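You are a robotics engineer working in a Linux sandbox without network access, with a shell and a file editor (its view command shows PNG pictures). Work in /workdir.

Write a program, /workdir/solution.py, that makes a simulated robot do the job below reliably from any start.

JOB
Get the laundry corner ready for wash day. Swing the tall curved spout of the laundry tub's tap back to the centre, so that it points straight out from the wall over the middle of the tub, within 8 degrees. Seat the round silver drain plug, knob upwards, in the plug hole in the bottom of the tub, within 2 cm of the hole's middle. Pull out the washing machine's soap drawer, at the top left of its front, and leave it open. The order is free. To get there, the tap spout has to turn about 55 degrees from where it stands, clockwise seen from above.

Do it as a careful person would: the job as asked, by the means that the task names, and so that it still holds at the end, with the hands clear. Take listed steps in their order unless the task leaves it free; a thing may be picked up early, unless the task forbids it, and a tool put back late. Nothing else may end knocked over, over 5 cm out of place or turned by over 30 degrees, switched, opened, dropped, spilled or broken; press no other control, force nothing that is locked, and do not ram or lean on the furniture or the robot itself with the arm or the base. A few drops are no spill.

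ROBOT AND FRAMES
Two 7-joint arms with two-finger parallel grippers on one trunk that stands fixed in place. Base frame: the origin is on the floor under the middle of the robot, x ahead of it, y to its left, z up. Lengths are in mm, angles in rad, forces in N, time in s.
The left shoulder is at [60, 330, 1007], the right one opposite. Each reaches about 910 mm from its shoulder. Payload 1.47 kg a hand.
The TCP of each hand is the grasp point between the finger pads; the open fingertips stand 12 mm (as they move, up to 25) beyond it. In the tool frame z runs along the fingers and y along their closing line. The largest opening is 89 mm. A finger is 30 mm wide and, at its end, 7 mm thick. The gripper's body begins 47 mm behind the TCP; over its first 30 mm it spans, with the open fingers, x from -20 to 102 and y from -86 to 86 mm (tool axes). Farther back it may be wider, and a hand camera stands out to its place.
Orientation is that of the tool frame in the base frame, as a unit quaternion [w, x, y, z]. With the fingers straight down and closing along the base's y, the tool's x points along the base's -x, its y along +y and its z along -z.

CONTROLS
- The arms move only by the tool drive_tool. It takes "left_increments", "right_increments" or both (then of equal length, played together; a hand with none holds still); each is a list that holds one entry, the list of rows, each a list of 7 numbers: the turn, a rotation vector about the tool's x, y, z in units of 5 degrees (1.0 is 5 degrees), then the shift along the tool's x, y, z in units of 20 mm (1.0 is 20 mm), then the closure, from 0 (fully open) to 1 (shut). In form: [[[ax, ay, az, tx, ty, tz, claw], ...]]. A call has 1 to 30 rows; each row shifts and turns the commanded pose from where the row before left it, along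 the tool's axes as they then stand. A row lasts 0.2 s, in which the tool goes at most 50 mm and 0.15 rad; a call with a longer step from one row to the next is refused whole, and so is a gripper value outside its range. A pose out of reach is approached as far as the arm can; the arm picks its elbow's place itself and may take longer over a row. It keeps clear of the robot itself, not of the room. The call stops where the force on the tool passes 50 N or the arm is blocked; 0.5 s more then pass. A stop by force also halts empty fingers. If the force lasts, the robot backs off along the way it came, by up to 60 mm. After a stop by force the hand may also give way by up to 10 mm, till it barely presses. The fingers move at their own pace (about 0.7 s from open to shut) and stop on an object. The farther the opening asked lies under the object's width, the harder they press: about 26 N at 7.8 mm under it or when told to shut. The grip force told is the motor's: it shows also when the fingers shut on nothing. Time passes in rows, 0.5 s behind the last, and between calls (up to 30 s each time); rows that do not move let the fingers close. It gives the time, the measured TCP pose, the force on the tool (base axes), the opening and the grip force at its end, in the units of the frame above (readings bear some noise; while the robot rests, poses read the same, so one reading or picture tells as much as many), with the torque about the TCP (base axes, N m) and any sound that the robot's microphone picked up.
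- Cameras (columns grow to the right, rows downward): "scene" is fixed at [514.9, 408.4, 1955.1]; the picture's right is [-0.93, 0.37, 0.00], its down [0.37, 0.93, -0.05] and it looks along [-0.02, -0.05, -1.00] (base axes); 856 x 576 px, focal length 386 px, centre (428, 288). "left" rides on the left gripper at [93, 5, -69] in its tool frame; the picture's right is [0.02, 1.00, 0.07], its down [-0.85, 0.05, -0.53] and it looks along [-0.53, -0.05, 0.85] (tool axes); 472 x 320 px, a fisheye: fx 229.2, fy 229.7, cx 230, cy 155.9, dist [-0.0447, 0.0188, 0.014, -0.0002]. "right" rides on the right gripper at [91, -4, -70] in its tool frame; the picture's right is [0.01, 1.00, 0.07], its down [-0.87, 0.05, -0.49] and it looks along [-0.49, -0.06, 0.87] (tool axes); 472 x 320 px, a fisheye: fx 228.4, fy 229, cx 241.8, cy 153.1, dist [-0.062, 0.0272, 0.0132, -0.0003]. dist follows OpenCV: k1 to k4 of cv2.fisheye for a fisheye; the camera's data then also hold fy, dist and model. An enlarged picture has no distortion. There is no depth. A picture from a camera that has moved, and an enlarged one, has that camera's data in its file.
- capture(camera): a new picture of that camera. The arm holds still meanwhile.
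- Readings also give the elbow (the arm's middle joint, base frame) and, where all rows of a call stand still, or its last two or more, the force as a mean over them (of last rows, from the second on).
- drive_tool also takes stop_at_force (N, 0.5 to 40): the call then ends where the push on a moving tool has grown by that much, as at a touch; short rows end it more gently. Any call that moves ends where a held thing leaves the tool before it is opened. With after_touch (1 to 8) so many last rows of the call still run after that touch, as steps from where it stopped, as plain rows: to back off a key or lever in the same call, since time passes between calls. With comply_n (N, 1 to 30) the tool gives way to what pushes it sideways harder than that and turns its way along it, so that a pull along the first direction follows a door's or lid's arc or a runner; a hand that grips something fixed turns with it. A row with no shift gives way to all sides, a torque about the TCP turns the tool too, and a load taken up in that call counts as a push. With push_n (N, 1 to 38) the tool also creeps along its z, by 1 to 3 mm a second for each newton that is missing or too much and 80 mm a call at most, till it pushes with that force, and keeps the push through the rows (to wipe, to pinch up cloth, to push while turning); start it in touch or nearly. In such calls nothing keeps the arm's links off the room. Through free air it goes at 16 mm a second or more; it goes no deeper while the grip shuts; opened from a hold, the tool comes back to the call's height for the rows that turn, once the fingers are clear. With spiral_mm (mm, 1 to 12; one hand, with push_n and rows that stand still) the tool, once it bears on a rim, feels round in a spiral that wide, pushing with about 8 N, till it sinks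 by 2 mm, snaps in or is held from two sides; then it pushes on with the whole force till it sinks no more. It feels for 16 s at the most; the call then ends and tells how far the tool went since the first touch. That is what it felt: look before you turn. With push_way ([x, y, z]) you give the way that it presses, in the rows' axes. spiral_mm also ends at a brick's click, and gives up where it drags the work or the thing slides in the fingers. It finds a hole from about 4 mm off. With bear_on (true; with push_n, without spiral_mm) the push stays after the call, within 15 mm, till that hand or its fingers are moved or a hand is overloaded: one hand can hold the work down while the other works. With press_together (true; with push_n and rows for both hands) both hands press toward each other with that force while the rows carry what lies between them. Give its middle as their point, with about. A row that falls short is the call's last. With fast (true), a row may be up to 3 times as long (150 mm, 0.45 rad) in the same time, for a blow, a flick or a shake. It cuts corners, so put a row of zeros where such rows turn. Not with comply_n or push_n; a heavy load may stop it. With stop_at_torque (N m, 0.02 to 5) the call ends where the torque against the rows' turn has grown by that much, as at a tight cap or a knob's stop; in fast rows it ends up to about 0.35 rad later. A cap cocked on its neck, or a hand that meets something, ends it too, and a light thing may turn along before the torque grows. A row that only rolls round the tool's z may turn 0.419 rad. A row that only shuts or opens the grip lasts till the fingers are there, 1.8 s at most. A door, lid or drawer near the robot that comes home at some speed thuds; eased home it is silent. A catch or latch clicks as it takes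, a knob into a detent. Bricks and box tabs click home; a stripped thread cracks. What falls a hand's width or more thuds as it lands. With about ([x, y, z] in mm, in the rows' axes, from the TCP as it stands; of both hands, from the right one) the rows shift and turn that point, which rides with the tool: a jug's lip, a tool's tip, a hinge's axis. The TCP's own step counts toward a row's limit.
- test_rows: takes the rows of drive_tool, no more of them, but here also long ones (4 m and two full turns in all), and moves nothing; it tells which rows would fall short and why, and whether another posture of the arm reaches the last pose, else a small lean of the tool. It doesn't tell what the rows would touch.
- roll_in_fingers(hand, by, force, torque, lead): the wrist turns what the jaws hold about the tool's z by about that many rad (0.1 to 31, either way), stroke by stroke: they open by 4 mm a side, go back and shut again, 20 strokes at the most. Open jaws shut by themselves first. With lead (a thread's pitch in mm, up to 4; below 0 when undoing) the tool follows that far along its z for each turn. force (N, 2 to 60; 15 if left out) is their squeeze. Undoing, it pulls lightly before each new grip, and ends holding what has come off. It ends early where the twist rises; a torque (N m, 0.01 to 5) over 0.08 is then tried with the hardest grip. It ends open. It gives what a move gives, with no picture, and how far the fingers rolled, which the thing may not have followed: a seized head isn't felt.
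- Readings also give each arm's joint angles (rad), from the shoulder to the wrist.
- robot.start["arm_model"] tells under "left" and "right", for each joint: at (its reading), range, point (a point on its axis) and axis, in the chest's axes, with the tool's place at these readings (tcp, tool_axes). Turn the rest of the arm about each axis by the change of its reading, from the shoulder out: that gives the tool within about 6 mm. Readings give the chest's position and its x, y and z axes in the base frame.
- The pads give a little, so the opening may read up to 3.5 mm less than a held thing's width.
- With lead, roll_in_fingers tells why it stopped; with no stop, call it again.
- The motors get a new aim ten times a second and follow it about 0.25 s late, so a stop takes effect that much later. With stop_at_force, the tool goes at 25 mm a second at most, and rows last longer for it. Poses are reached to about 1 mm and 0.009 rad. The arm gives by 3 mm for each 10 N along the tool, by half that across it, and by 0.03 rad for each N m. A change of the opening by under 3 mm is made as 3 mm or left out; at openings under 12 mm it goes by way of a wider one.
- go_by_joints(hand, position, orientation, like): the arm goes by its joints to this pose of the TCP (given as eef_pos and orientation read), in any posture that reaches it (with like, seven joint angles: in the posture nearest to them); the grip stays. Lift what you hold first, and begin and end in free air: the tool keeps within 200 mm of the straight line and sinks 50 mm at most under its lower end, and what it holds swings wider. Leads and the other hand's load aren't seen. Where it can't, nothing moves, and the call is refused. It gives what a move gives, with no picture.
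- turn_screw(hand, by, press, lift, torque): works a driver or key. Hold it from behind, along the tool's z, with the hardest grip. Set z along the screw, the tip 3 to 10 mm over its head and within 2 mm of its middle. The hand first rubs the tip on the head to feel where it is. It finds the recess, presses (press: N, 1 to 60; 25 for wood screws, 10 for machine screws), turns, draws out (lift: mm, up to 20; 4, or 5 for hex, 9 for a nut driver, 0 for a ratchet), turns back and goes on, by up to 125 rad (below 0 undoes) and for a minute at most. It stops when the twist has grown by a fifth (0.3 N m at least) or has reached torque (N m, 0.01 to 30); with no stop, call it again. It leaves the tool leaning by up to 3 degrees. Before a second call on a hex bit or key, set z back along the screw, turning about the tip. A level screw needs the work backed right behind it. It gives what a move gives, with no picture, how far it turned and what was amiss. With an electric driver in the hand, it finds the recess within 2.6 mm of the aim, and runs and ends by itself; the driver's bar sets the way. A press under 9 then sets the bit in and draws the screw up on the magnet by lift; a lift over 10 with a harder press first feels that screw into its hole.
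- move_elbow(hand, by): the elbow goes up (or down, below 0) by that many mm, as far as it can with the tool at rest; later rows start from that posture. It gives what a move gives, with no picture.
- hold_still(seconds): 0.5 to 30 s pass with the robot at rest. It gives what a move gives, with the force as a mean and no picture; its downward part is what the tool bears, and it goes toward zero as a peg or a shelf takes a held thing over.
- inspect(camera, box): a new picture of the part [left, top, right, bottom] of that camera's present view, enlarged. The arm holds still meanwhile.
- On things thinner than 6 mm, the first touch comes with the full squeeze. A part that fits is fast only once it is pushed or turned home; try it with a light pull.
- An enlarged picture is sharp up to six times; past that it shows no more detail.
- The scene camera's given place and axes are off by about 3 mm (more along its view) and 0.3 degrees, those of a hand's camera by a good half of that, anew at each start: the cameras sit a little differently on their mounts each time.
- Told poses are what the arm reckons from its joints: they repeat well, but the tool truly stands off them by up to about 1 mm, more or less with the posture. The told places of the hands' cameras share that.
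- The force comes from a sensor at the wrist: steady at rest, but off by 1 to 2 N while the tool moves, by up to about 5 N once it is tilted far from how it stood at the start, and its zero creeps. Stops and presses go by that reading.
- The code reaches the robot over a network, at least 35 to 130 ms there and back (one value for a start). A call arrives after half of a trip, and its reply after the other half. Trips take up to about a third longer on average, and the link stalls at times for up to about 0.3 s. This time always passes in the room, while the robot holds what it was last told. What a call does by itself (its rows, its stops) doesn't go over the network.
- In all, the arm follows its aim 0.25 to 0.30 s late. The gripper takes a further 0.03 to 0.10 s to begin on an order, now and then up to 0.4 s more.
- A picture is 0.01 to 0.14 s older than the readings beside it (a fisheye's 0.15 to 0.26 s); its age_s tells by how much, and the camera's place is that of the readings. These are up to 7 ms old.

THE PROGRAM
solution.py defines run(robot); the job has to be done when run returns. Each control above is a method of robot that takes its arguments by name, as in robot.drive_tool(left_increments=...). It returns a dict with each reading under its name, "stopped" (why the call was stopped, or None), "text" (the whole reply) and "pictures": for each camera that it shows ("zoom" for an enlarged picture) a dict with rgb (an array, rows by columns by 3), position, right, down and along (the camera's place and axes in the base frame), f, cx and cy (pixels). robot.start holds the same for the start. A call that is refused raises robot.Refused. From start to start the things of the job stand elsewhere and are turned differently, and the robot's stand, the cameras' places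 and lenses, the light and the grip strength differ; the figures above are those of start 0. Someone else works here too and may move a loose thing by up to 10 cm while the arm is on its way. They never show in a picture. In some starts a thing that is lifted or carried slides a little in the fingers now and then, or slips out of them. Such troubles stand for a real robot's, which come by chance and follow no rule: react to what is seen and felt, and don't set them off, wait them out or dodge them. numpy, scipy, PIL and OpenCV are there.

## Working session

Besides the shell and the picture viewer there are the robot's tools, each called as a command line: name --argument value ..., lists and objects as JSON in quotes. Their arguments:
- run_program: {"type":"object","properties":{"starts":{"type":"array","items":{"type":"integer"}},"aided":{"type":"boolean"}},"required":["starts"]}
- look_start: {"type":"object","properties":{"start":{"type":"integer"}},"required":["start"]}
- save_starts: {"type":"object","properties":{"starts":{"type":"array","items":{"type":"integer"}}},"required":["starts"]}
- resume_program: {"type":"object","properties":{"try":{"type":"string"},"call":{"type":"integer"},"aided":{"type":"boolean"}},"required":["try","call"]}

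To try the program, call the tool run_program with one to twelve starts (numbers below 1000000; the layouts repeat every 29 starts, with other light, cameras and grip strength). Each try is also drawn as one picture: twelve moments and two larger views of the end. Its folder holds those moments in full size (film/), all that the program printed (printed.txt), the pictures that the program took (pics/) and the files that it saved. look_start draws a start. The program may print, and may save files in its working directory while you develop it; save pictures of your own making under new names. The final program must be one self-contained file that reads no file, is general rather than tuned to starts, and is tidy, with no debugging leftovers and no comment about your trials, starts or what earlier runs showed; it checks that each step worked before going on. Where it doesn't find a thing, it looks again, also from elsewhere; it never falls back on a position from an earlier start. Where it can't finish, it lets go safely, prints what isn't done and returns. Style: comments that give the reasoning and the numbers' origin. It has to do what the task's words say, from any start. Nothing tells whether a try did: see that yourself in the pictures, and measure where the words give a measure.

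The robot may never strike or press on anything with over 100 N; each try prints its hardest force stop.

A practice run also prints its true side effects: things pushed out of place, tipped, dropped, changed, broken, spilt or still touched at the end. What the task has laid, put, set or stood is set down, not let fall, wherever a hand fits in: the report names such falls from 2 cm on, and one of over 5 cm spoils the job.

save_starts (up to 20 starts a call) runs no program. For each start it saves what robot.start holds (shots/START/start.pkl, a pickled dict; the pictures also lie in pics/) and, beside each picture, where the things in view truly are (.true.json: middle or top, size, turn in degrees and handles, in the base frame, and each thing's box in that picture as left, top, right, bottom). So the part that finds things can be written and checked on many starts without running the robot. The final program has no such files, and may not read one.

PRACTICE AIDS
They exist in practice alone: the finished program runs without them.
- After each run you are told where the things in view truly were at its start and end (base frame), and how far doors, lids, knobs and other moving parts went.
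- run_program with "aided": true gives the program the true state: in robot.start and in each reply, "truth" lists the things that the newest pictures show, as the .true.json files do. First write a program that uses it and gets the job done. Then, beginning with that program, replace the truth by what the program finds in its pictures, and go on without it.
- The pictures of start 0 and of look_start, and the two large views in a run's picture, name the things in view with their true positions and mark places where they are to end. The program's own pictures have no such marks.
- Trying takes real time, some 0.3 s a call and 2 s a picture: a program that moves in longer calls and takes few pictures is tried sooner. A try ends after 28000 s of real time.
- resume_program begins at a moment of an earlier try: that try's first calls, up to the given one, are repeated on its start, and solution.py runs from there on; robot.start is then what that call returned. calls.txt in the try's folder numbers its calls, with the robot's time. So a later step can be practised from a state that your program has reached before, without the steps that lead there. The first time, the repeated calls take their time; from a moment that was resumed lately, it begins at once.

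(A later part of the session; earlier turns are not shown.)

View /workdir/dev/m0.png

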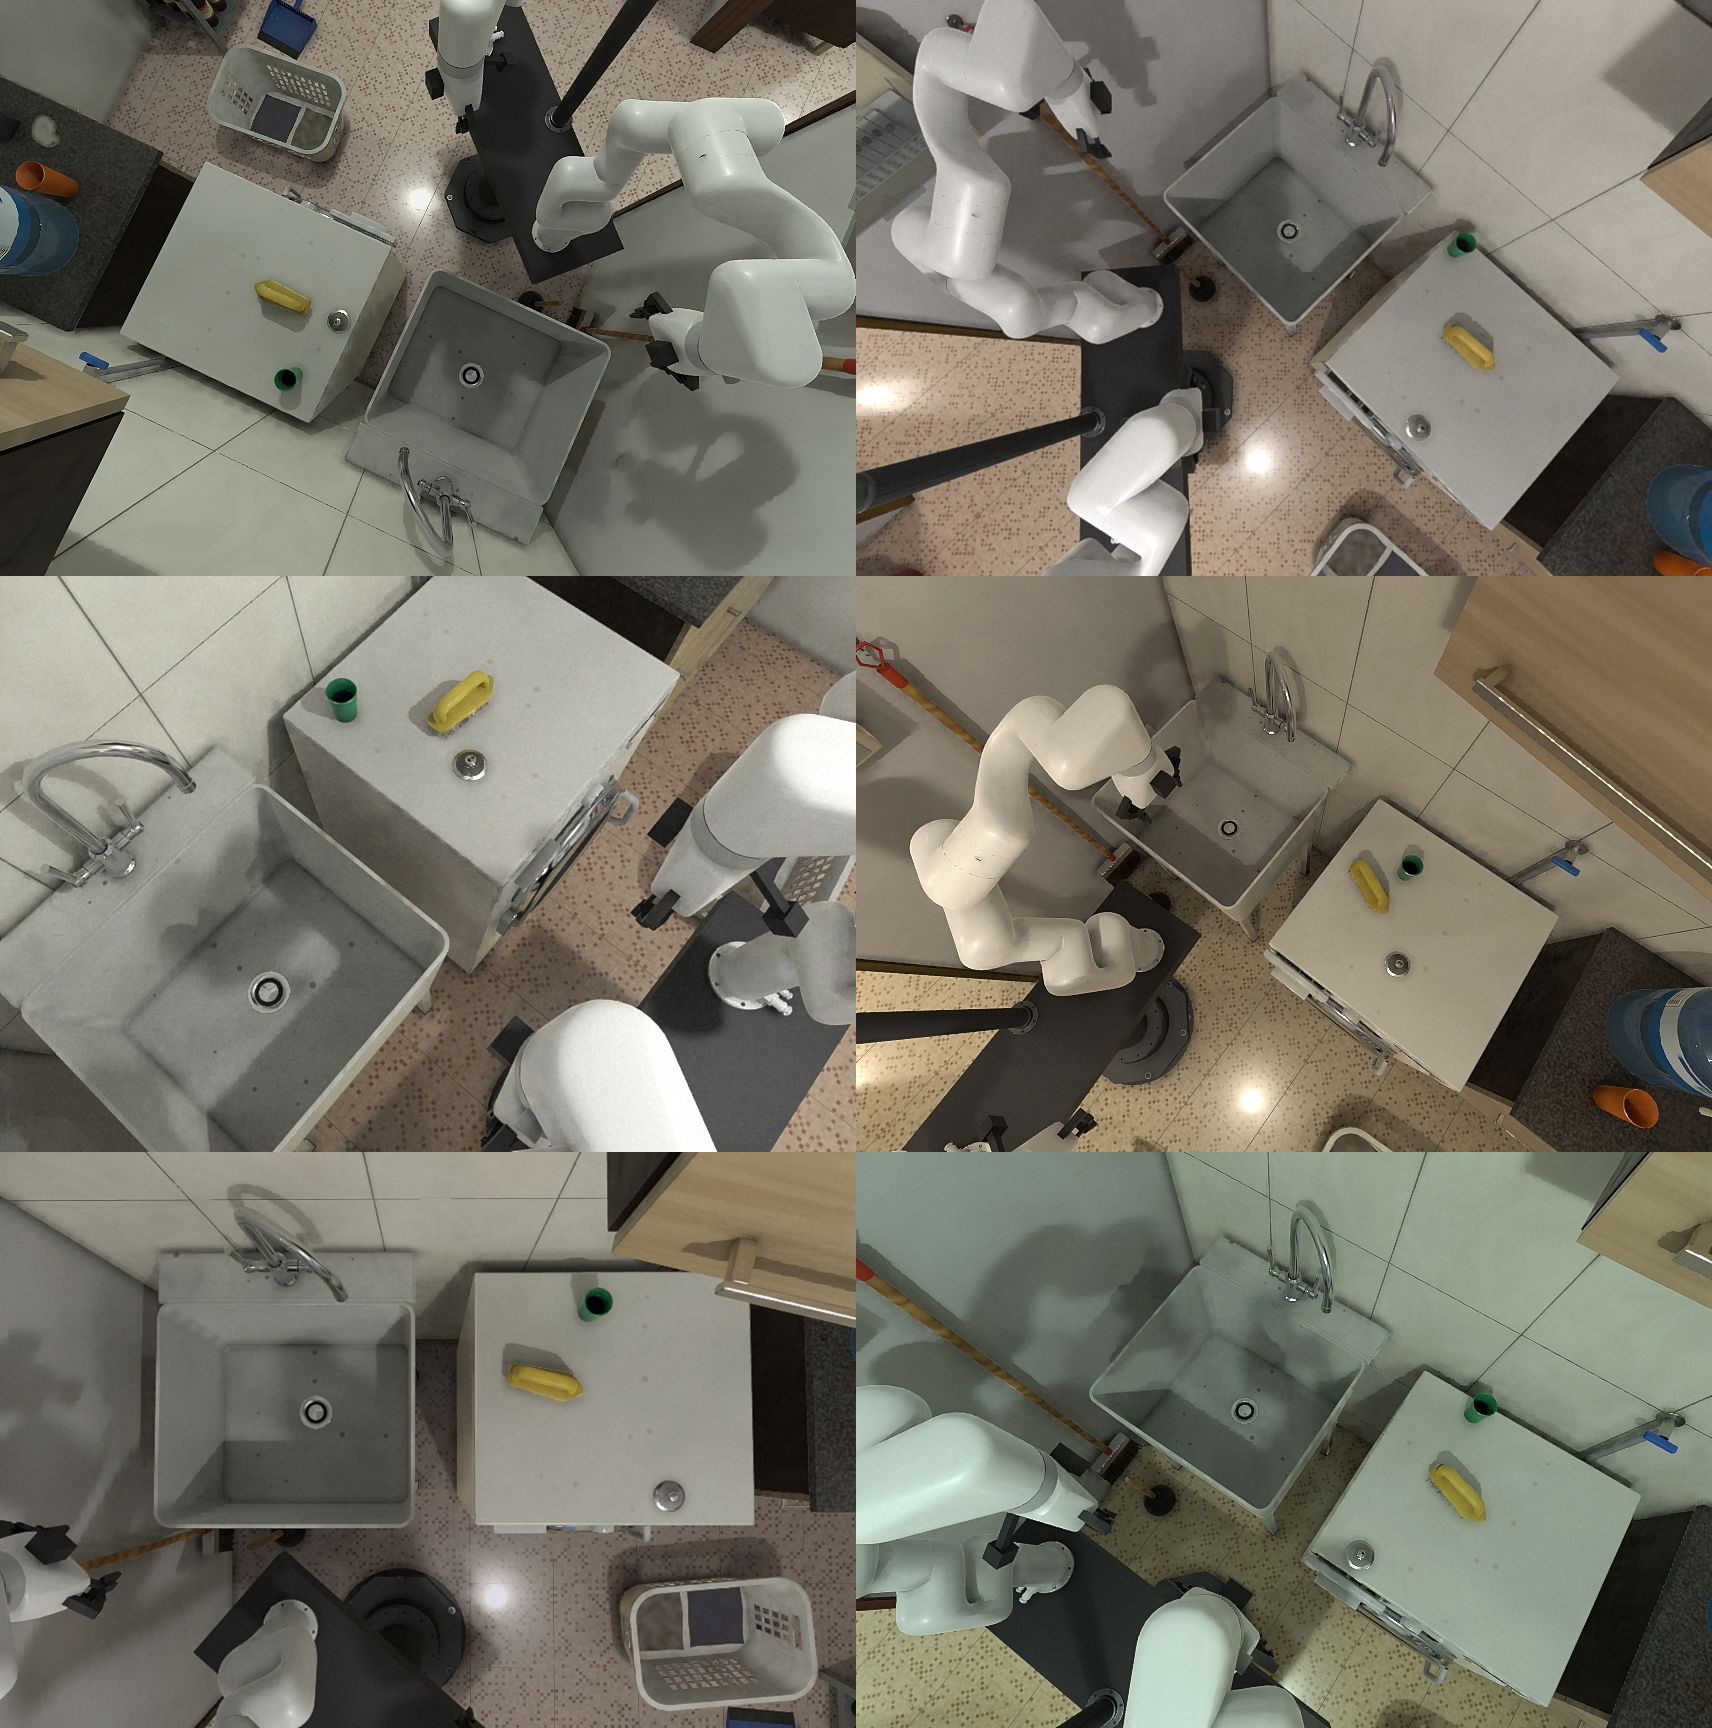

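```bash
cd /workdir && cat > dev/common.py <<'E'
import pickle,json,numpy as np
def load(s):
    d=pickle.load(open(f'/workdir/shots/{s}/start.pkl','rb'))
    T={}
    for c in ['left','right','scene']:
        for t in json.load(open(f'/workdir/shots/{s}/pics/000_{c}.true.json'))['things']: T[t['name']]=t
    return d,T
def room(T):
    h=np.array(T['laundry tub plug hole']['top']); p=np.array(T['tap spout']['pivot'])
    v=(p-h)[:2]; v/=np.linalg.norm(v)
    R=np.array([[v[1],v[0],0],[-v[0],v[1],0],[0,0,1]])
    return h,R
E
python3 -c "
import sys; sys.path.insert(0,'dev')
from common import *
np.set_printoptions(precision=0,suppress=True,linewidth=250)
for s in range(40):
    d,T=load(s); h,R=room(T)
    f=lambda p:(R.T@(np.array(p)-h)).round().astype(int).tolist()
    D=T['washing machine soap drawer']
    print(s,'yaw %.1f'%np.degrees(np.arctan2(R[1,0],R[0,0])),h,'piv',f(T['tap spout']['pivot']),'tip',f(T['tap spout']['handles'][0]),'plug',f(T['plug']['centre']),'drw',f(D['handles'][0]),D['now'],'base',f([0,0,0])[:2],'dL plug %.0f dR plug %.0f dL hole %.0f dR hole %.0f'%(np.linalg.norm(np.array(T['plug']['centre'])[:2]-[60,330]),np.linalg.norm(np.array(T['plug']['centre'])[:2]-[60,-330]),np.linalg.norm(h[:2]-[60,330]),np.linalg.norm(h[:2]-[60,-330])))
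"
```

```text
0 yaw -46.5 [457. 690. 554.] piv [0, 272, 401] tip [156, 162, 544] plug [455, -14, 314] drw [520, -327, 201] 29.9 base [186, -806] dL plug 700 dR plug 976 dL hole 536 dR hole 1095
1 yaw -50.4 [546. 600. 557.] piv [0, 271, 401] tip [156, 163, 544] plug [704, -216, 314] drw [520, -335, 201] 37.4 base [114, -803] dL plug 871 dR plug 808 dL hole 556 dR hole 1049
2 yaw -88.5 [752. 280. 544.] piv [0, 272, 400] tip [155, 163, 543] plug [562, -76, 313] drw [520, -297, 200] 0.0 base [261, -759] dL plug 880 dR plug 632 dL hole 694 dR hole 922
3 yaw -4.0 [-24. 840. 547.] piv [0, 272, 400] tip [156, 163, 543] plug [720, -105, 313] drw [520, -325, 201] 28.2 base [83, -836] dL plug 721 dR plug 1193 dL hole 517 dR hole 1173
4 yaw -48.9 [457. 661. 542.] piv [0, 272, 401] tip [156, 163, 544] plug [824, -209, 314] drw [520, -297, 201] 0.0 base [197, -779] dL plug 891 dR plug 816 dL hole 517 dR hole 1068
5 yaw -89.2 [733. 223. 558.] piv [0, 272, 400] tip [155, 163, 543] plug [513, -221, 313] drw [520, -324, 201] 27.5 base [212, -736] dL plug 774 dR plug 461 dL hole 681 dR hole 871
6 yaw -50.4 [529. 641. 550.] piv [0, 271, 400] tip [156, 163, 543] plug [614, -121, 313] drw [521, -296, 201] 0.0 base [156, -816] dL plug 803 dR plug 875 dL hole 563 dR hole 1078
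7 yaw -45.7 [437. 690. 552.] piv [0, 271, 401] tip [156, 163, 544] plug [538, -129, 314] drw [520, -297, 201] 0.0 base [189, -795] dL plug 670 dR plug 856 dL hole 521 dR hole 1087
8 yaw -41.4 [440. 668. 557.] piv [0, 272, 400] tip [155, 162, 543] plug [459, 37, 313] drw [520, -297, 201] 0.0 base [112, -792] dL plug 752 dR plug 1040 dL hole 509 dR hole 1068
9 yaw -45.1 [424. 660. 545.] piv [0, 272, 400] tip [156, 162, 543] plug [517, -103, 313] drw [520, -296, 201] 0.0 base [169, -766] dL plug 665 dR plug 857 dL hole 491 dR hole 1055
10 yaw -38.1 [352. 729. 541.] piv [0, 272, 400] tip [156, 163, 543] plug [610, -95, 313] drw [520, -298, 201] 0.0 base [173, -791] dL plug 715 dR plug 937 dL hole 494 dR hole 1099
11 yaw -40.4 [419. 704. 542.] piv [0, 272, 400] tip [156, 163, 544] plug [448, -170, 314] drw [521, -333, 201] 36.6 base [137, -808] dL plug 592 dR plug 852 dL hole 518 dR hole 1095
12 yaw -39.1 [112. 935. 558.] piv [0, 273, 400] tip [156, 164, 543] plug [846, -160, 313] drw [520, -297, 201] 0.0 base [502, -797] dL plug 610 dR plug 860 dL hole 607 dR hole 1266
13 yaw -44.9 [415. 683. 557.] piv [0, 272, 401] tip [156, 164, 544] plug [563, -134, 314] drw [521, -325, 201] 29.6 base [187, -777] dL plug 674 dR plug 841 dL hole 501 dR hole 1073
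14 yaw -41.1 [387. 708. 553.] piv [0, 272, 401] tip [156, 163, 544] plug [633, -100, 314] drw [520, -297, 201] 0.0 base [174, -788] dL plug 747 dR plug 918 dL hole 500 dR hole 1088
15 yaw -51.1 [506. 654. 541.] piv [0, 272, 400] tip [155, 164, 543] plug [613, -178, 313] drw [520, -296, 201] 0.0 base [191, -804] dL plug 741 dR plug 797 dL hole 551 dR hole 1080
16 yaw -91.7 [752. 206. 558.] piv [0, 272, 400] tip [155, 163, 543] plug [520, -80, 313] drw [519, -298, 201] 0.0 base [228, -746] dL plug 876 dR plug 597 dL hole 703 dR hole 875
17 yaw -51.9 [457. 701. 545.] piv [0, 272, 401] tip [156, 163, 544] plug [741, -86, 314] drw [520, -331, 201] 32.7 base [269, -792] dL plug 830 dR plug 881 dL hole 543 dR hole 1105
18 yaw -42.0 [400. 728. 559.] piv [0, 272, 401] tip [156, 163, 543] plug [689, -157, 314] drw [520, -332, 201] 35.2 base [190, -809] dL plug 768 dR plug 888 dL hole 523 dR hole 1111
19 yaw -50.4 [477. 635. 559.] piv [0, 273, 400] tip [156, 163, 543] plug [447, -234, 314] drw [519, -329, 201] 32.2 base [185, -772] dL plug 555 dR plug 703 dL hole 517 dR hole 1051
20 yaw -40.1 [378. 717. 550.] piv [0, 272, 400] tip [155, 163, 543] plug [488, -232, 313] drw [521, -324, 201] 26.9 base [172, -792] dL plug 552 dR plug 776 dL hole 501 dR hole 1094
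21 yaw -48.4 [509. 636. 544.] piv [0, 273, 400] tip [156, 164, 543] plug [505, -114, 313] drw [521, -332, 201] 36.7 base [138, -803] dL plug 714 dR plug 867 dL hole 543 dR hole 1065
22 yaw -49.2 [495. 635. 540.] piv [0, 272, 401] tip [156, 162, 544] plug [542, -186, 314] drw [519, -337, 201] 38.4 base [157, -790] dL plug 688 dR plug 780 dL hole 531 dR hole 1059
23 yaw -50.8 [429. 674. 551.] piv [0, 272, 400] tip [156, 163, 543] plug [527, -168, 313] drw [520, -297, 201] 0.0 base [251, -758] dL plug 597 dR plug 753 dL hole 504 dR hole 1070
24 yaw -44.1 [411. 692. 549.] piv [0, 272, 400] tip [156, 162, 543] plug [458, 82, 313] drw [520, -298, 201] 0.0 base [186, -783] dL plug 744 dR plug 1060 dL hole 504 dR hole 1081
25 yaw -45.0 [375. 713. 545.] piv [0, 273, 401] tip [156, 163, 543] plug [691, -226, 314] drw [520, -328, 201] 31.1 base [239, -769] dL plug 696 dR plug 755 dL hole 496 dR hole 1090
26 yaw -38.3 [420. 710. 542.] piv [0, 273, 400] tip [155, 163, 543] plug [719, -235, 313] drw [520, -323, 201] 26.3 base [110, -818] dL plug 818 dR plug 880 dL hole 523 dR hole 1101
27 yaw -49.8 [478. 618. 546.] piv [0, 271, 401] tip [156, 163, 544] plug [630, -128, 314] drw [520, -297, 201] 0.0 base [163, -764] dL plug 778 dR plug 822 dL hole 508 dR hole 1036
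28 yaw -46.5 [393. 682. 560.] piv [0, 272, 400] tip [156, 162, 543] plug [718, -224, 313] drw [519, -298, 201] 0.0 base [224, -755] dL plug 739 dR plug 746 dL hole 485 dR hole 1065
29 yaw -46.5 [457. 690. 542.] piv [0, 272, 400] tip [156, 162, 543] plug [455, -14, 314] drw [521, -330, 201] 33.0 base [186, -806] dL plug 700 dR plug 976 dL hole 536 dR hole 1095
30 yaw -50.4 [546. 600. 559.] piv [0, 271, 400] tip [156, 163, 543] plug [704, -216, 313] drw [520, -298, 201] 0.0 base [114, -803] dL plug 871 dR plug 808 dL hole 556 dR hole 1049
31 yaw -43.4 [404. 731. 552.] piv [0, 272, 401] tip [156, 162, 544] plug [562, -78, 314] drw [518, -323, 201] 25.2 base [208, -809] dL plug 700 dR plug 934 dL hole 528 dR hole 1115
32 yaw -49.0 [403. 659. 545.] piv [0, 271, 400] tip [156, 163, 543] plug [720, -104, 313] drw [521, -297, 201] 0.0 base [233, -736] dL plug 789 dR plug 827 dL hole 475 dR hole 1047
33 yaw -49.0 [458. 661. 553.] piv [0, 271, 401] tip [156, 163, 543] plug [825, -208, 314] drw [520, -297, 201] 0.0 base [199, -779] dL plug 891 dR plug 816 dL hole 518 dR hole 1068
34 yaw -44.1 [431. 677. 546.] piv [0, 272, 400] tip [155, 163, 543] plug [512, -221, 314] drw [520, -334, 201] 37.3 base [162, -786] dL plug 609 dR plug 764 dL hole 508 dR hole 1073
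35 yaw -50.2 [529. 641. 544.] piv [0, 272, 400] tip [156, 163, 543] plug [613, -123, 313] drw [520, -298, 201] 0.0 base [154, -817] dL plug 803 dR plug 875 dL hole 563 dR hole 1078
36 yaw -45.7 [437. 690. 549.] piv [0, 271, 400] tip [156, 163, 543] plug [538, -129, 313] drw [520, -297, 201] 0.0 base [189, -795] dL plug 670 dR plug 856 dL hole 521 dR hole 1087
37 yaw -86.4 [727. 258. 553.] piv [0, 272, 400] tip [156, 164, 543] plug [460, 37, 314] drw [521, -325, 201] 28.1 base [212, -742] dL plug 904 dR plug 745 dL hole 671 dR hole 889
38 yaw -44.9 [495. 659. 553.] piv [0, 272, 400] tip [156, 162, 543] plug [516, -105, 313] drw [518, -299, 201] 0.0 base [114, -816] dL plug 735 dR plug 912 dL hole 545 dR hole 1080
39 yaw -38.1 [352. 729. 551.] piv [0, 272, 400] tip [156, 163, 543] plug [609, -94, 313] drw [519, -326, 201] 28.8 base [173, -791] dL plug 715 dR plug 938 dL hole 494 dR hole 1099
```

save_starts --starts '[40,41,42,43,44,45,46,47,48,49,50,51,52,53,54,55,56,57,58,59]'

```text
shots/40: start.pkl, pics/000_scene.true.json, pics/000_right.true.json, pics/000_left.true.json
shots/41: start.pkl, pics/000_scene.true.json, pics/000_right.true.json, pics/000_left.true.json
shots/42: start.pkl, pics/000_scene.true.json, pics/000_right.true.json, pics/000_left.true.json
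shots/43: start.pkl, pics/000_scene.true.json, pics/000_right.true.json, pics/000_left.true.json
shots/44: start.pkl, pics/000_scene.true.json, pics/000_right.true.json, pics/000_left.true.json
shots/45: start.pkl, pics/000_scene.true.json, pics/000_right.true.json, pics/000_left.true.json
shots/46: start.pkl, pics/000_scene.true.json, pics/000_right.true.json, pics/000_left.true.json
shots/47: start.pkl, pics/000_scene.true.json, pics/000_right.true.json, pics/000_left.true.json
shots/48: start.pkl, pics/000_scene.true.json, pics/000_right.true.json, pics/000_left.true.json
shots/49: start.pkl, pics/000_scene.true.json, pics/000_right.true.json, pics/000_left.true.json
shots/50: start.pkl, pics/000_scene.true.json, pics/000_right.true.json, pics/000_left.true.json
shots/51: start.pkl, pics/000_scene.true.json, pics/000_right.true.json, pics/000_left.true.json
shots/52: start.pkl, pics/000_scene.true.json, pics/000_right.true.json, pics/000_left.true.json
shots/53: start.pkl, pics/000_scene.true.json, pics/000_right.true.json, pics/000_left.true.json
shots/54: start.pkl, pics/000_scene.true.json, pics/000_right.true.json, pics/000_left.true.json
shots/55: start.pkl, pics/000_scene.true.json, pics/000_right.true.json, pics/000_left.true.json
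shots/56: start.pkl, pics/000_scene.true.json, pics/000_right.true.json, pics/000_left.true.json
shots/57: start.pkl, pics/000_scene.true.json, pics/000_right.true.json, pics/000_left.true.json
shots/58: start.pkl, pics/000_scene.true.json, pics/000_right.true.json, pics/000_left.true.json
shots/59: start.pkl, pics/000_scene.true.json, pics/000_right.true.json, pics/000_left.true.json
```

save_starts --starts '[60,61,62,63,64,65,66,67,68,69,70,71,72,73,74,75,76,77,78,79]'

```text
shots/60: start.pkl, pics/000_scene.true.json, pics/000_right.true.json, pics/000_left.true.json
shots/61: start.pkl, pics/000_scene.true.json, pics/000_right.true.json, pics/000_left.true.json
shots/62: start.pkl, pics/000_scene.true.json, pics/000_right.true.json, pics/000_left.true.json
shots/63: start.pkl, pics/000_scene.true.json, pics/000_right.true.json, pics/000_left.true.json
shots/64: start.pkl, pics/000_scene.true.json, pics/000_right.true.json, pics/000_left.true.json
shots/65: start.pkl, pics/000_scene.true.json, pics/000_right.true.json, pics/000_left.true.json
shots/66: start.pkl, pics/000_scene.true.json, pics/000_right.true.json, pics/000_left.true.json
shots/67: start.pkl, pics/000_scene.true.json, pics/000_right.true.json, pics/000_left.true.json
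shots/68: start.pkl, pics/000_scene.true.json, pics/000_right.true.json, pics/000_left.true.json
shots/69: start.pkl, pics/000_scene.true.json, pics/000_right.true.json, pics/000_left.true.json
shots/70: start.pkl, pics/000_scene.true.json, pics/000_right.true.json, pics/000_left.true.json
shots/71: start.pkl, pics/000_scene.true.json, pics/000_right.true.json, pics/000_left.true.json
shots/72: start.pkl, pics/000_scene.true.json, pics/000_right.true.json, pics/000_left.true.json
shots/73: start.pkl, pics/000_scene.true.json, pics/000_right.true.json, pics/000_left.true.json
shots/74: start.pkl, pics/000_scene.true.json, pics/000_right.true.json, pics/000_left.true.json
shots/75: start.pkl, pics/000_scene.true.json, pics/000_right.true.json, pics/000_left.true.json
shots/76: start.pkl, pics/000_scene.true.json, pics/000_right.true.json, pics/000_left.true.json
shots/77: start.pkl, pics/000_scene.true.json, pics/000_right.true.json, pics/000_left.true.json
shots/78: start.pkl, pics/000_scene.true.json, pics/000_right.true.json, pics/000_left.true.json
shots/79: start.pkl, pics/000_scene.true.json, pics/000_right.true.json, pics/000_left.true.json
```

save_starts --starts '[80,81,82,83,84,85,86,87,88,89,90,91,92,93,94,95,96,97,98,99]'

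```text
shots/80: start.pkl, pics/000_scene.true.json, pics/000_right.true.json, pics/000_left.true.json
shots/81: start.pkl, pics/000_scene.true.json, pics/000_right.true.json, pics/000_left.true.json
shots/82: start.pkl, pics/000_scene.true.json, pics/000_right.true.json, pics/000_left.true.json
shots/83: start.pkl, pics/000_scene.true.json, pics/000_right.true.json, pics/000_left.true.json
shots/84: start.pkl, pics/000_scene.true.json, pics/000_right.true.json, pics/000_left.true.json
shots/85: start.pkl, pics/000_scene.true.json, pics/000_right.true.json, pics/000_left.true.json
shots/86: start.pkl, pics/000_scene.true.json, pics/000_right.true.json, pics/000_left.true.json
shots/87: start.pkl, pics/000_scene.true.json, pics/000_right.true.json, pics/000_left.true.json
shots/88: start.pkl, pics/000_scene.true.json, pics/000_right.true.json, pics/000_left.true.json
shots/89: start.pkl, pics/000_scene.true.json, pics/000_right.true.json, pics/000_left.true.json
shots/90: start.pkl, pics/000_scene.true.json, pics/000_right.true.json, pics/000_left.true.json
shots/91: start.pkl, pics/000_scene.true.json, pics/000_right.true.json, pics/000_left.true.json
shots/92: start.pkl, pics/000_scene.true.json, pics/000_right.true.json, pics/000_left.true.json
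shots/93: start.pkl, pics/000_scene.true.json, pics/000_right.true.json, pics/000_left.true.json
shots/94: start.pkl, pics/000_scene.true.json, pics/000_right.true.json, pics/000_left.true.json
shots/95: start.pkl, pics/000_scene.true.json, pics/000_right.true.json, pics/000_left.true.json
shots/96: start.pkl, pics/000_scene.true.json, pics/000_right.true.json, pics/000_left.true.json
shots/97: start.pkl, pics/000_scene.true.json, pics/000_right.true.json, pics/000_left.true.json
shots/98: start.pkl, pics/000_scene.true.json, pics/000_right.true.json, pics/000_left.true.json
shots/99: start.pkl, pics/000_scene.true.json, pics/000_right.true.json, pics/000_left.true.json
```

save_starts --starts '[100,101,102,103,104,105,106,107,108,109,110,111,112,113,114,115,116,117,118,119]'

```text
shots/100: start.pkl, pics/000_scene.true.json, pics/000_right.true.json, pics/000_left.true.json
shots/101: start.pkl, pics/000_scene.true.json, pics/000_right.true.json, pics/000_left.true.json
shots/102: start.pkl, pics/000_scene.true.json, pics/000_right.true.json, pics/000_left.true.json
shots/103: start.pkl, pics/000_scene.true.json, pics/000_right.true.json, pics/000_left.true.json
shots/104: start.pkl, pics/000_scene.true.json, pics/000_right.true.json, pics/000_left.true.json
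shots/105: start.pkl, pics/000_scene.true.json, pics/000_right.true.json, pics/000_left.true.json
shots/106: start.pkl, pics/000_scene.true.json, pics/000_right.true.json, pics/000_left.true.json
shots/107: start.pkl, pics/000_scene.true.json, pics/000_right.true.json, pics/000_left.true.json
shots/108: start.pkl, pics/000_scene.true.json, pics/000_right.true.json, pics/000_left.true.json
shots/109: start.pkl, pics/000_scene.true.json, pics/000_right.true.json, pics/000_left.true.json
shots/110: start.pkl, pics/000_scene.true.json, pics/000_right.true.json, pics/000_left.true.json
shots/111: start.pkl, pics/000_scene.true.json, pics/000_right.true.json, pics/000_left.true.json
shots/112: start.pkl, pics/000_scene.true.json, pics/000_right.true.json, pics/000_left.true.json
shots/113: start.pkl, pics/000_scene.true.json, pics/000_right.true.json, pics/000_left.true.json
shots/114: start.pkl, pics/000_scene.true.json, pics/000_right.true.json, pics/000_left.true.json
shots/115: start.pkl, pics/000_scene.true.json, pics/000_right.true.json, pics/000_left.true.json
shots/116: start.pkl, pics/000_scene.true.json, pics/000_right.true.json, pics/000_left.true.json
shots/117: start.pkl, pics/000_scene.true.json, pics/000_right.true.json, pics/000_left.true.json
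shots/118: start.pkl, pics/000_scene.true.json, pics/000_right.true.json, pics/000_left.true.json
shots/119: start.pkl, pics/000_scene.true.json, pics/000_right.true.json, pics/000_left.true.json
```

```bash
cd /workdir && python3 -c "
import sys; sys.path.insert(0,'dev')
from common import *
for l in range(29):
  out=[]
  for s in range(l,120,29):
    d,T=load(s); h,R=room(T)
    f=lambda p:(R.T@(np.array(p)-h)).round().astype(int).tolist()
    out.append('%d: %.0f %s'%(s,np.degrees(np.arctan2(R[1,0],R[0,0])),f([0,0,0])[:2]))
  print(f(T['plug']['centre'])[:2] if 'plug' in T else None,' | '.join(out))
"
```

```text
[455, -14] 0: -46 [186, -806] | 29: -46 [186, -806] | 58: -47 [189, -805] | 87: -47 [189, -805] | 116: -46 [186, -806]
[704, -216] 1: -50 [114, -803] | 30: -50 [114, -803] | 59: -50 [114, -803] | 88: -50 [114, -803] | 117: -50 [114, -803]
[562, -76] 2: -89 [261, -759] | 31: -43 [208, -809] | 60: -89 [261, -759] | 89: -43 [208, -809] | 118: -89 [261, -759]
[720, -105] 3: -4 [83, -836] | 32: -49 [233, -736] | 61: -49 [233, -736] | 90: -49 [233, -736] | 119: -4 [83, -836]
[825, -208] 4: -49 [197, -779] | 33: -49 [199, -779] | 62: -49 [197, -779] | 91: -49 [199, -779]
[512, -221] 5: -89 [212, -736] | 34: -44 [162, -786] | 63: -44 [162, -786] | 92: -44 [162, -786]
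[614, -121] 6: -50 [156, -816] | 35: -50 [154, -817] | 64: -50 [156, -816] | 93: -50 [156, -816]
[538, -128] 7: -46 [189, -795] | 36: -46 [189, -795] | 65: -46 [189, -795] | 94: -46 [190, -794]
[459, 37] 8: -41 [112, -792] | 37: -86 [212, -742] | 66: -86 [212, -742] | 95: -41 [112, -792]
[516, -105] 9: -45 [169, -766] | 38: -45 [114, -816] | 67: -45 [114, -816] | 96: -45 [114, -816]
[609, -94] 10: -38 [173, -791] | 39: -38 [173, -791] | 68: -38 [173, -791] | 97: -38 [173, -791]
[448, -170] 11: -40 [137, -808] | 40: -40 [137, -808] | 69: -40 [137, -808] | 98: -40 [137, -808]
[845, -160] 12: -39 [502, -797] | 41: -84 [303, -796] | 70: -84 [302, -797] | 99: -84 [302, -797]
[563, -134] 13: -45 [187, -777] | 42: -45 [187, -777] | 71: -45 [187, -777] | 100: -45 [187, -777]
[633, -100] 14: -41 [174, -788] | 43: -41 [174, -788] | 72: -41 [174, -788] | 101: -41 [174, -788]
[612, -181] 15: -51 [191, -804] | 44: -51 [191, -804] | 73: -51 [91, -805] | 102: -51 [189, -806]
[520, -80] 16: -92 [228, -746] | 45: -92 [228, -746] | 74: -47 [282, -794] | 103: -92 [228, -746]
[742, -85] 17: -52 [269, -792] | 46: -52 [270, -792] | 75: -52 [269, -792] | 104: -52 [220, -742]
[689, -157] 18: -42 [190, -809] | 47: -42 [240, -758] | 76: -87 [240, -758] | 105: -87 [240, -758]
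[447, -234] 19: -50 [185, -772] | 48: -50 [183, -773] | 77: -50 [183, -773] | 106: -50 [185, -772]
[488, -232] 20: -40 [172, -792] | 49: -40 [172, -792] | 78: -40 [172, -792] | 107: -40 [172, -792]
[505, -114] 21: -48 [138, -803] | 50: -48 [138, -803] | 79: -48 [138, -803] | 108: -48 [138, -803]
[543, -185] 22: -49 [157, -790] | 51: -49 [207, -739] | 80: -49 [159, -789] | 109: -49 [209, -739]
[527, -169] 23: -51 [251, -758] | 52: -51 [105, -808] | 81: -51 [250, -759] | 110: -51 [250, -759]
[458, 82] 24: -44 [186, -783] | 53: -44 [186, -783] | 82: -44 [186, -783] | 111: -44 [186, -783]
[690, -228] 25: -45 [239, -769] | 54: -45 [239, -769] | 83: -45 [187, -820] | 112: -45 [137, -770]
[720, -236] 26: -38 [110, -818] | 55: -38 [110, -818] | 84: -38 [110, -818] | 113: -38 [110, -818]
[631, -127] 27: -50 [163, -764] | 56: -50 [165, -764] | 85: -50 [165, -764] | 114: -50 [165, -764]
[718, -224] 28: -46 [224, -755] | 57: -46 [224, -755] | 86: -46 [224, -755] | 115: -46 [224, -755]
```

```bash
cd /workdir && cat > dev/lib0.py <<'E'
import numpy as np, cv2, pickle
from scipy.spatial.transform import Rotation as Rot
def project(pic,P):
    P=np.atleast_2d(np.asarray(P,float))-pic['position']
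    x,y,z=P@pic['right'],P@pic['down'],P@pic['along']
    if pic.get('model')=='fisheye':
        r=np.hypot(x,y)+1e-9; th=np.arctan2(r,z); k=pic['dist']
        d=th*(1+k[0]*th**2+k[1]*th**4+k[2]*th**6+k[3]*th**8)
        return np.c_[pic['cx']+pic['f']*d*x/r,pic['cy']+pic['fy']*d*y/r]
    return np.c_[pic['cx']+pic['f']*x/z,pic['cy']+pic.get('fy',pic['f'])*y/z]
def pose(st,h):
    w,x,y,z=st[h+'_orientation']
    return np.array(st[h+'_eef_pos'],float),Rot.from_quat([x,y,z,w]).as_matrix()
def rows_to(p,R,p1,R1,claw,step=40,ang=0.13):
    rv=Rot.from_matrix(R.T@R1).as_rotvec()
    n=max(1,int(np.ceil(max(np.linalg.norm(p1-p)/step,np.linalg.norm(rv)/ang))))
    rows=[]
    for i in range(n):
        Ri=R@Rot.from_rotvec(rv*i/n).as_matrix()
        rows.append([*(np.degrees(rv/n)/5),*(Ri.T@(p1-p)/n/20),claw])
    return [[float(v) for v in r] for r in rows]
class B:
    def __init__(s,robot): s.r=robot; s.st=dict(robot.start); s.n=0
    def up(s,r): s.st.update(r); return r
    def move(s,h,p1,R1=None,claw=0,step=40,**kw):
        p,R=pose(s.st,h)
        if R1 is None: R1=R
        rows=rows_to(p,R,np.array(p1,float),R1,claw,step)
        for i in range(0,len(rows),30):
            r=s.up(s.r.drive_tool(**{h+'_increments':[rows[i:i+30]]},**kw))
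            if r['stopped']: print('STOP',r['stopped']); break
        p,R=pose(s.st,h)
        print(h,'at',p,'err',(p-p1).round(1),'%.3f'%np.linalg.norm(Rot.from_matrix(R.T@R1).as_rotvec()),'q',s.st[h+'_joint angles'],'F',s.st[h+'_wrist_force'],'w',s.st[h+'_width'])
        return r
    def zoom(s,cam,P,half):
        pic=s.r.capture(camera=cam)['pictures'][cam]
        u,v=project(pic,P)[0]; H,W=pic['rgb'].shape[:2]
        box=[int(max(0,u-half)),int(max(0,v-half)),int(min(W,u+half)),int(min(H,v+half))]
        r=s.r.inspect(camera=cam,box=box); z=r['pictures']['zoom']
        print('zoom',cam,box,z['rgb'].shape,{k:v for k,v in z.items() if k in('f','cx','cy')})
        return z
def room(T):
    h=np.array(T['laundry tub plug hole']['top']); p=np.array(T['tap spout']['pivot'])
    v=(p-h)[:2]; v/=np.linalg.norm(v)
    return h,np.array([[v[1],v[0],0],[-v[0],v[1],0],[0,0,1]])
def axes(z,x):
    z=np.array(z,float); z/=np.linalg.norm(z); x=np.array(x,float); x=x-z*(x@z); x/=np.linalg.norm(x)
    return np.c_[x,np.cross(z,x),z]
E
cat dev/lib0.py > solution.py; cat >> solution.py <<'E'
def run(robot):
    b=B(robot)
    T={t['name']:t for t in (robot.start['truth']['things'] if isinstance(robot.start['truth'],dict) else robot.start['truth'])}
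    h,R=room(T)
    b.zoom('scene',T['plug']['centre'],30)
    b.zoom('scene',h,30)
    b.zoom('scene',T['tap spout']['centre'],70)
    H=np.array(T['washing machine soap drawer']['handles'][0])
    b.zoom('right',H,50)
    r=b.move('right',[400,0,1000],axes([0.2,0.1,-1],R@[0,-1,0]))
    print(r['text']); print(r.keys(), r['pictures'].keys())
    b.zoom('right',H,70)
    r=b.move('right',H+R@[0,-110,20],axes([0,0,-1],R@[0,-1,0]))
    b.zoom('right',H,90)
    r=b.move('right',H+R@[0,-110,-70],axes([0,0,-1],R@[0,-1,0]))
    b.zoom('right',H,90)
    r=b.move('right',H+R@[0,-110,300],axes([0,0,-1],R@[0,-1,0]))
    r=b.move('left',h+[0,0,600],axes([0,0,-1],R@[0,-1,0]))
    b.zoom('left',h,30)
    r=b.move('left',h+[0,0,200],axes([0,0,-1],R@[0,-1,0]))
    b.zoom('left',h,50)
    r=robot.test_rows(left_increments=[[[0,0,0,0,0,9,0]]]); print(r)
    r=b.move('left',h+[0,0,600],axes([0,0,-1],R@[0,-1,0]))
    P=np.array(T['plug']['centre'])
    r=b.move('left',P+[0,0,250],axes([0,0,-1],[-1,0,0]))
    r=b.move('left',P+[-30,0,60],axes([0,0,-1],[-1,0,0]))
    b.zoom('left',P,60)
E
```

```text
(no output)
```

run_program --starts '[0]' --aided true

```text
start 0: the program ran to its end; ended at 26 s after 30 calls; force stops 0; side effects: none; picture: runs/007_start0/film.png
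truly, at the start (base frame, mm): tap spout middle [665.0, 800.0, 1134.0], turned to 55.0 degrees (shut 0.0, open 60.0); plug middle [760.0, 350.0, 868.0], turned -149.0 degrees; laundry tub plug hole top [457.0, 690.0, 554.0], turned -46.0 degrees; washing machine soap drawer middle [657.0, 157.0, 774.0], slid to 29.9 (shut 0.0, open 200.0); fuse box cover middle [-209.0, 491.0, 1411.0], turned to -0.0 degrees (shut 0.0, open 100.0)
truly, at the end (base frame, mm): tap spout middle [665.0, 800.0, 1134.0], turned to 55.0 degrees (shut 0.0, open 60.0); plug middle [760.0, 350.0, 868.0], turned -149.0 degrees; laundry tub plug hole top [457.0, 690.0, 554.0], turned -46.0 degrees; washing machine soap drawer middle [657.0, 157.0, 774.0], slid to 29.9 (shut 0.0, open 200.0); scrubbing brush middle [877.0, 229.0, 896.0], turned -45.0 degrees; detergent cup middle [931.0, 445.0, 889.0], turned -7.0 degrees; washing machine program dial middle [737.0, -17.0, 781.0], turned to 0.0 degrees (shut 0.0, open 315.0)
truly, parts that move: tap spout turns from 0 (shut) to 60 (open) degrees: 55 at the start, 55 to 55 on the way, 55 at the end; washing machine soap drawer slides from 0 (shut) to 200 (open) mm: 29.9 at the start, 29.9 to 29.9 on the way, 29.9 at the end; fuse box cover turns from 0 (shut) to 100 (open) degrees: -0 at the start, -0 to -0 on the way, -0 at the end; washing machine program dial turns from 0 (shut) to 315 (open) degrees: 0 at the start, 0 to 0 on the way, 0 at the end; washing machine door turns from 0 (shut) to 130 (open) degrees: 0 at the start, 0 to 0 on the way, 0 at the end; washing machine power button slides from 0 (shut) to 2 (open) mm: -0 at the start, -0 to -0 on the way, -0 at the end; hot tap turns from 0 (shut) to 85 (open) degrees: 0 at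 the start, 0 to 0 on the way, 0 at the end; cold tap turns from 0 (shut) to 85 (open) degrees: 0 at the start, 0 to 0 on the way, 0 at the end
ht at [ 496.6   11.5 1055.3] err [-1.6 -0.8  0.3] 0.008 q [2.875, -0.962, -1.421, 1.375, -0.984, 1.805, -2.681] F [0.4, -0.2, -0.1] w 88.8
left at [ 455.8  691.2 1154.6] err [-1.2  1.2  0.6] 0.005 q [-0.319, 0.319, -0.578, 1.138, 0.178, 1.728, 3.054] F [0.1, 0.0, 0.2] w 88.8
zoom left [212, 30, 272, 90] (472, 472, 3) {'f': 1422.0, 'cx': 149.8, 'cy': 893.5}
left at [456.3 689.1 754.6] err [-0.7 -0.9  0.6] 0.007 q [-0.257, 0.607, -0.504, 1.955, 0.438, 0.695, 2.869] F [-0.1, -0.1, 0.0] w 88.8
zoom left [187, 57, 287, 157] (472, 472, 3) {'f': 981.7, 'cx': 201.7, 'cy': 466.8}
{'stopped': None, 'text': 'every row is in reach', 'every row is in reach': '', 'truth': [{'name': 'tap spout', 'centre': [665.0, 800.0, 1134.0], 'handles': [[682.0, 689.0, 1098.0]], 'moves': 'turns', 'axis': [0.0, 0.0, 1.0], 'pivot': [654.0, 877.0, 955.0], 'now': 55.0, 'shut_open': [0.0, 60.0]}, {'name': 'plug', 'centre': [760.0, 350.0, 868.0], 'size': [68.0, 68.0, 27.0], 'yaw': -149.0, 'tilt': 0, 'foot_top_z': [854.0, 881.0], 'handles': [[760.0, 350.0, 877.0]]}, {'name': 'laundry tub plug hole', 'top': [457.0, 690.0, 554.0], 'size': [24.0, 24.0], 'yaw': -46.0}, {'name': 'washing machine soap drawer', 'centre': [657.0, 157.0, 774.0], 'handles': [[578.0, 88.0, 755.0]], 'moves': 'slides', 'axis': [-0.72, -0.69, 0.0], 'now': 29.9, 'shut_open': [0.0, 200.0]}, {'name': 'hot tap', 'centre': [610.0, 923.0, 935.0], 'handles': [[604.0, 929.0, 980.0]], 'moves': 'turns', 'axis': [0.69, -0.72, 0.0], 'pivot': [626.0, 907.0, 915.0], 'now': 0.0, 'shut_open': [0.0, 85.0]}, {'name': 'cold tap', 'centre': [698.0, 831.0, 935.0], 'handles': [[703.0, 825.0, 980.0]], 'moves': 'turns',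 'axis': [0.69, -0.72, 0.0], 'pivot': [682.0, 847.0, 915.0], 'now': 0.0, 'shut_open': [0.0, 85.0]}, {'name': 'washing machine program dial', 'centre': [737.0, -17.0, 781.0], 'handles': [[735.0, -18.0, 781.0]], 'moves': 'turns', 'axis': [0.72, 0.69, 0.0], 'pivot': [744.0, -9.0, 781.0], 'now': 0.0, 'shut_open': [0.0, 315.0]}], 'pictures': {}}
left at [ 456.1  690.8 1153.8] err [-0.9  0.8 -0.2] 0.003 q [-0.232, 0.346, -0.707, 1.133, 0.223, 1.74, 3.03] F [-0.1, 0.2, -0.1] w 88.8
left at [ 652.5  470.6 1129.9] err [-107.5  120.6   11.9] 0.265 q [-0.119, 0.841, -0.599, 0.344, 0.48, 2.004, 3.077] F [-0.1, -0.2, 0.3] w 88.8
left at [729.4 349.6 928.1] err [-0.6 -0.4  0.1] 0.007 q [0.314, 0.876, -0.672, 0.998, 0.504, 1.415, 2.902] F [-0.2, 0.1, -0.2] w 88.8
zoom left [171, 144, 291, 264] (472, 472, 3) {'f': 801.9, 'cx': 231.7, 'cy': 44.6}
```

```bash
cd /workdir/runs/007_start0 && ls . pics film && head -c 3500 printed.txt; cat calls.txt | cut -c1-150 | head -12
```

```text
.:
calls.txt
film
film.png
pics
printed.txt
solution.py

film:
00_0s.png
01_0s.png
02_0s.png
03_0s.png
04_0s.png
05_0s.png
06_7s.png
07_7s.png
08_14s.png
09_21s.png
10_21s.png
11_26s.png

pics:
000_left.json
000_left.png
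000_right.json
000_right.png
000_scene.json
000_scene.png
001_scene.json
001_scene.png
002_zoom.json
002_zoom.png
003_scene.json
003_scene.png
004_zoom.json
004_zoom.png
005_scene.json
005_scene.png
006_zoom.json
006_zoom.png
007_right.json
007_right.png
008_zoom.json
008_zoom.png
010_right.json
010_right.png
011_zoom.json
011_zoom.png
014_right.json
014_right.png
015_zoom.json
015_zoom.png
017_right.json
017_right.png
018_zoom.json
018_zoom.png
022_left.json
022_left.png
023_zoom.json
023_zoom.png
025_left.json
025_left.png
026_zoom.json
026_zoom.png
032_left.json
032_left.png
033_zoom.json
033_zoom.png
zoom scene [309, 290, 369, 350] (576, 856, 3) {'f': 3706.9, 'cx': 1282.4, 'cy': -19.2}
zoom scene [441, 344, 501, 404] (576, 856, 3) {'f': 3706.9, 'cx': 15.2, 'cy': -537.6}
zoom scene [360, 440, 500, 576] (576, 856, 3) {'f': 1635.4, 'cx': 419.5, 'cy': -643.8}
zoom right [217, 122, 317, 222] (472, 472, 3) {'f': 1003.1, 'cx': 113.1, 'cy': 143.7}
right at [4.0020e+02 4.0000e-01 1.0006e+03] err [0.2 0.4 0.6] 0.002 q [0.836, -0.154, -0.035, 2.173, -0.099, 0.918, -3.054] F [-0.4, -0.3, 0.1] w 88.8
time: 2.6
left_eef_pos: [153.4, 608.7, 1242.2]
left_orientation: [0.0, 0.0, 1.0, 0.0]
left_wrist_force: [0.2, 0.1, 0.3]
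left_wrist_torque: [-0.02, 0.03, 0.0]
left_width: 88.8
left_finger_force: 0.0
left_joint angles: [-1.126, -0.433, -0.075, 1.639, -0.033, 1.934, 1.936]
left_elbow: [24.2, 263.9, 1295.0]
right_eef_pos: [400.2, 0.4, 1000.6]
right_orientation: [0.11, -0.371, 0.922, 0.008]
right_wrist_force: [-0.4, -0.3, 0.1]
right_wrist_torque: [0.06, -0.06, 0.01]
right_width: 88.8
right_finger_force: 0.0
right_joint angles: [0.836, -0.154, -0.035, 2.173, -0.099, 0.918, -3.054]
right_elbow: [66.0, -326.1, 1305.1]
right joints allow a turn about the tool's z of: [6.109, 0.0]
chest position: [-0.1, 0.1, 1007.0]
chest axes: [[1.0, 0.0, 0.0001], [0.0, 1.0, 0.0], [-0.0001, 0.0, 1.0]]
dict_keys(['stopped', 'text', 'time', 'left_eef_pos', 'left_orientation', 'left_wrist_force', 'left_wrist_torque', 'left_width', 'left_finger_force', 'left_joint angles', 'left_elbow', 'right_eef_pos', 'right_orientation', 'right_wrist_force', 'right_wrist_torque', 'right_width', 'right_finger_force', 'right_joint angles', 'right_elbow', "right joints allow a turn about the tool's z of", 'chest position', 'chest axes', 'truth', 'pictures']) dict_keys([])
zoom right [162, 94, 302, 234] (472, 472, 3) {'f': 700.7, 'cx': 271.6, 'cy': 196.3}
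right at [497.4  12.2 773.2] err [-0.8 -0.1 -1.8] 0.002 q [2.787, -1.29, -1.749, 1.784, -1.325, 1.342, -2.524] F [0.1, -0.3, 0.1] w 88.8
zoom right [159, 207, 339, 320] (472, 472, 3) {'f': 434.9, 'cx': 213.8, 'cy': -37.4}
right at [498.5  13.5 685.9] err [0.3 1.2 0.9] 0.005 q [2.841, -1.401, -1.895, 1.745, -1.449, 1.223, -2.505] F [-0.1, 0.2, 0.2] w 88.8
zoom right [152, 299, 332, 320] (472, 472, 3) {'f': 435.8, 'cx': 235.2, 'cy': -148.3}
right at [ 496.6   11.5 1055.3] err [-1.6 -0.8  0.3] 0.008 q [2.875, -0.962, -1.421, 1.375, -0.984, 1.805, -2.681] F [0.4, -0.2, -0.1] w 88.8
left at [ 455.8  691.2 1154.6] err [-1.2  1.2  0.6] 0.005 q [-0.319, 0.319, -0.578, 1.138, 0.178, 1.728, 3.054] F [0.1, 0.0, 0.2] w 88.8
zoom left [212, 30, 272, 90] (472, 472, 3) {'f': 1422.0, 'cx': 149.8, 'cy': 893.5}
left at [456.3 689.1 754.6] err [-0.7 -0.9  0.6] 0.007 q [-0.257, 0.607, -0.504, 1.955, 0.438, 0.695, 2.869] F [-0.1, -0.1, 0.0] w 88.8
zoom left [187, 57, 287, 157] (472, 472, 3) {'f': 981.7, 'cx': 201.7, 'cy': 466.8}
{'stopped': None, 'text': 'every row is in reach', 'every row is in reach': '', 'truth': [{'name': 'tap spout', 'centre': [665.0, 800.0, 1134.0], 'handles': [[682.0, 689.0, 1098.0]], 'moves': 'turns', 'axis': [0.0, 0.0, 1.0], 'pivot': [654.0, 877.0, 955.0], 'now': 55.0, 'shut_open': [0.0, 60.0]}, {'name': 'plug', 'centre': [760.0, 350.0, 868.0], 'size': [68.0, 68.0, 27.0], 'yaw': -149.0, 'tilt': 0, 'foot_top_z': [854.0, 881.0], 'handles': [[760.0, 350.0, 877.0]]}, {'name': 'laundry tub plug hole', 'top': [457.0, 690.0, 554.0], 'size': [24.0, 24.0], 'yaw': -46.0}, {'name': 'washing machine soap drawer', 'centre': [657.0, 157.0, 774.0], 'handl1 0.1 s capture
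2 0.2 s inspect
3 0.2 s capture
4 0.3 s inspect
5 0.4 s capture
6 0.5 s inspect
7 0.6 s capture
8 0.6 s inspect
9 2.6 s drive_tool
10 2.7 s capture
11 2.8 s inspect
12 6.7 s drive_tool
```

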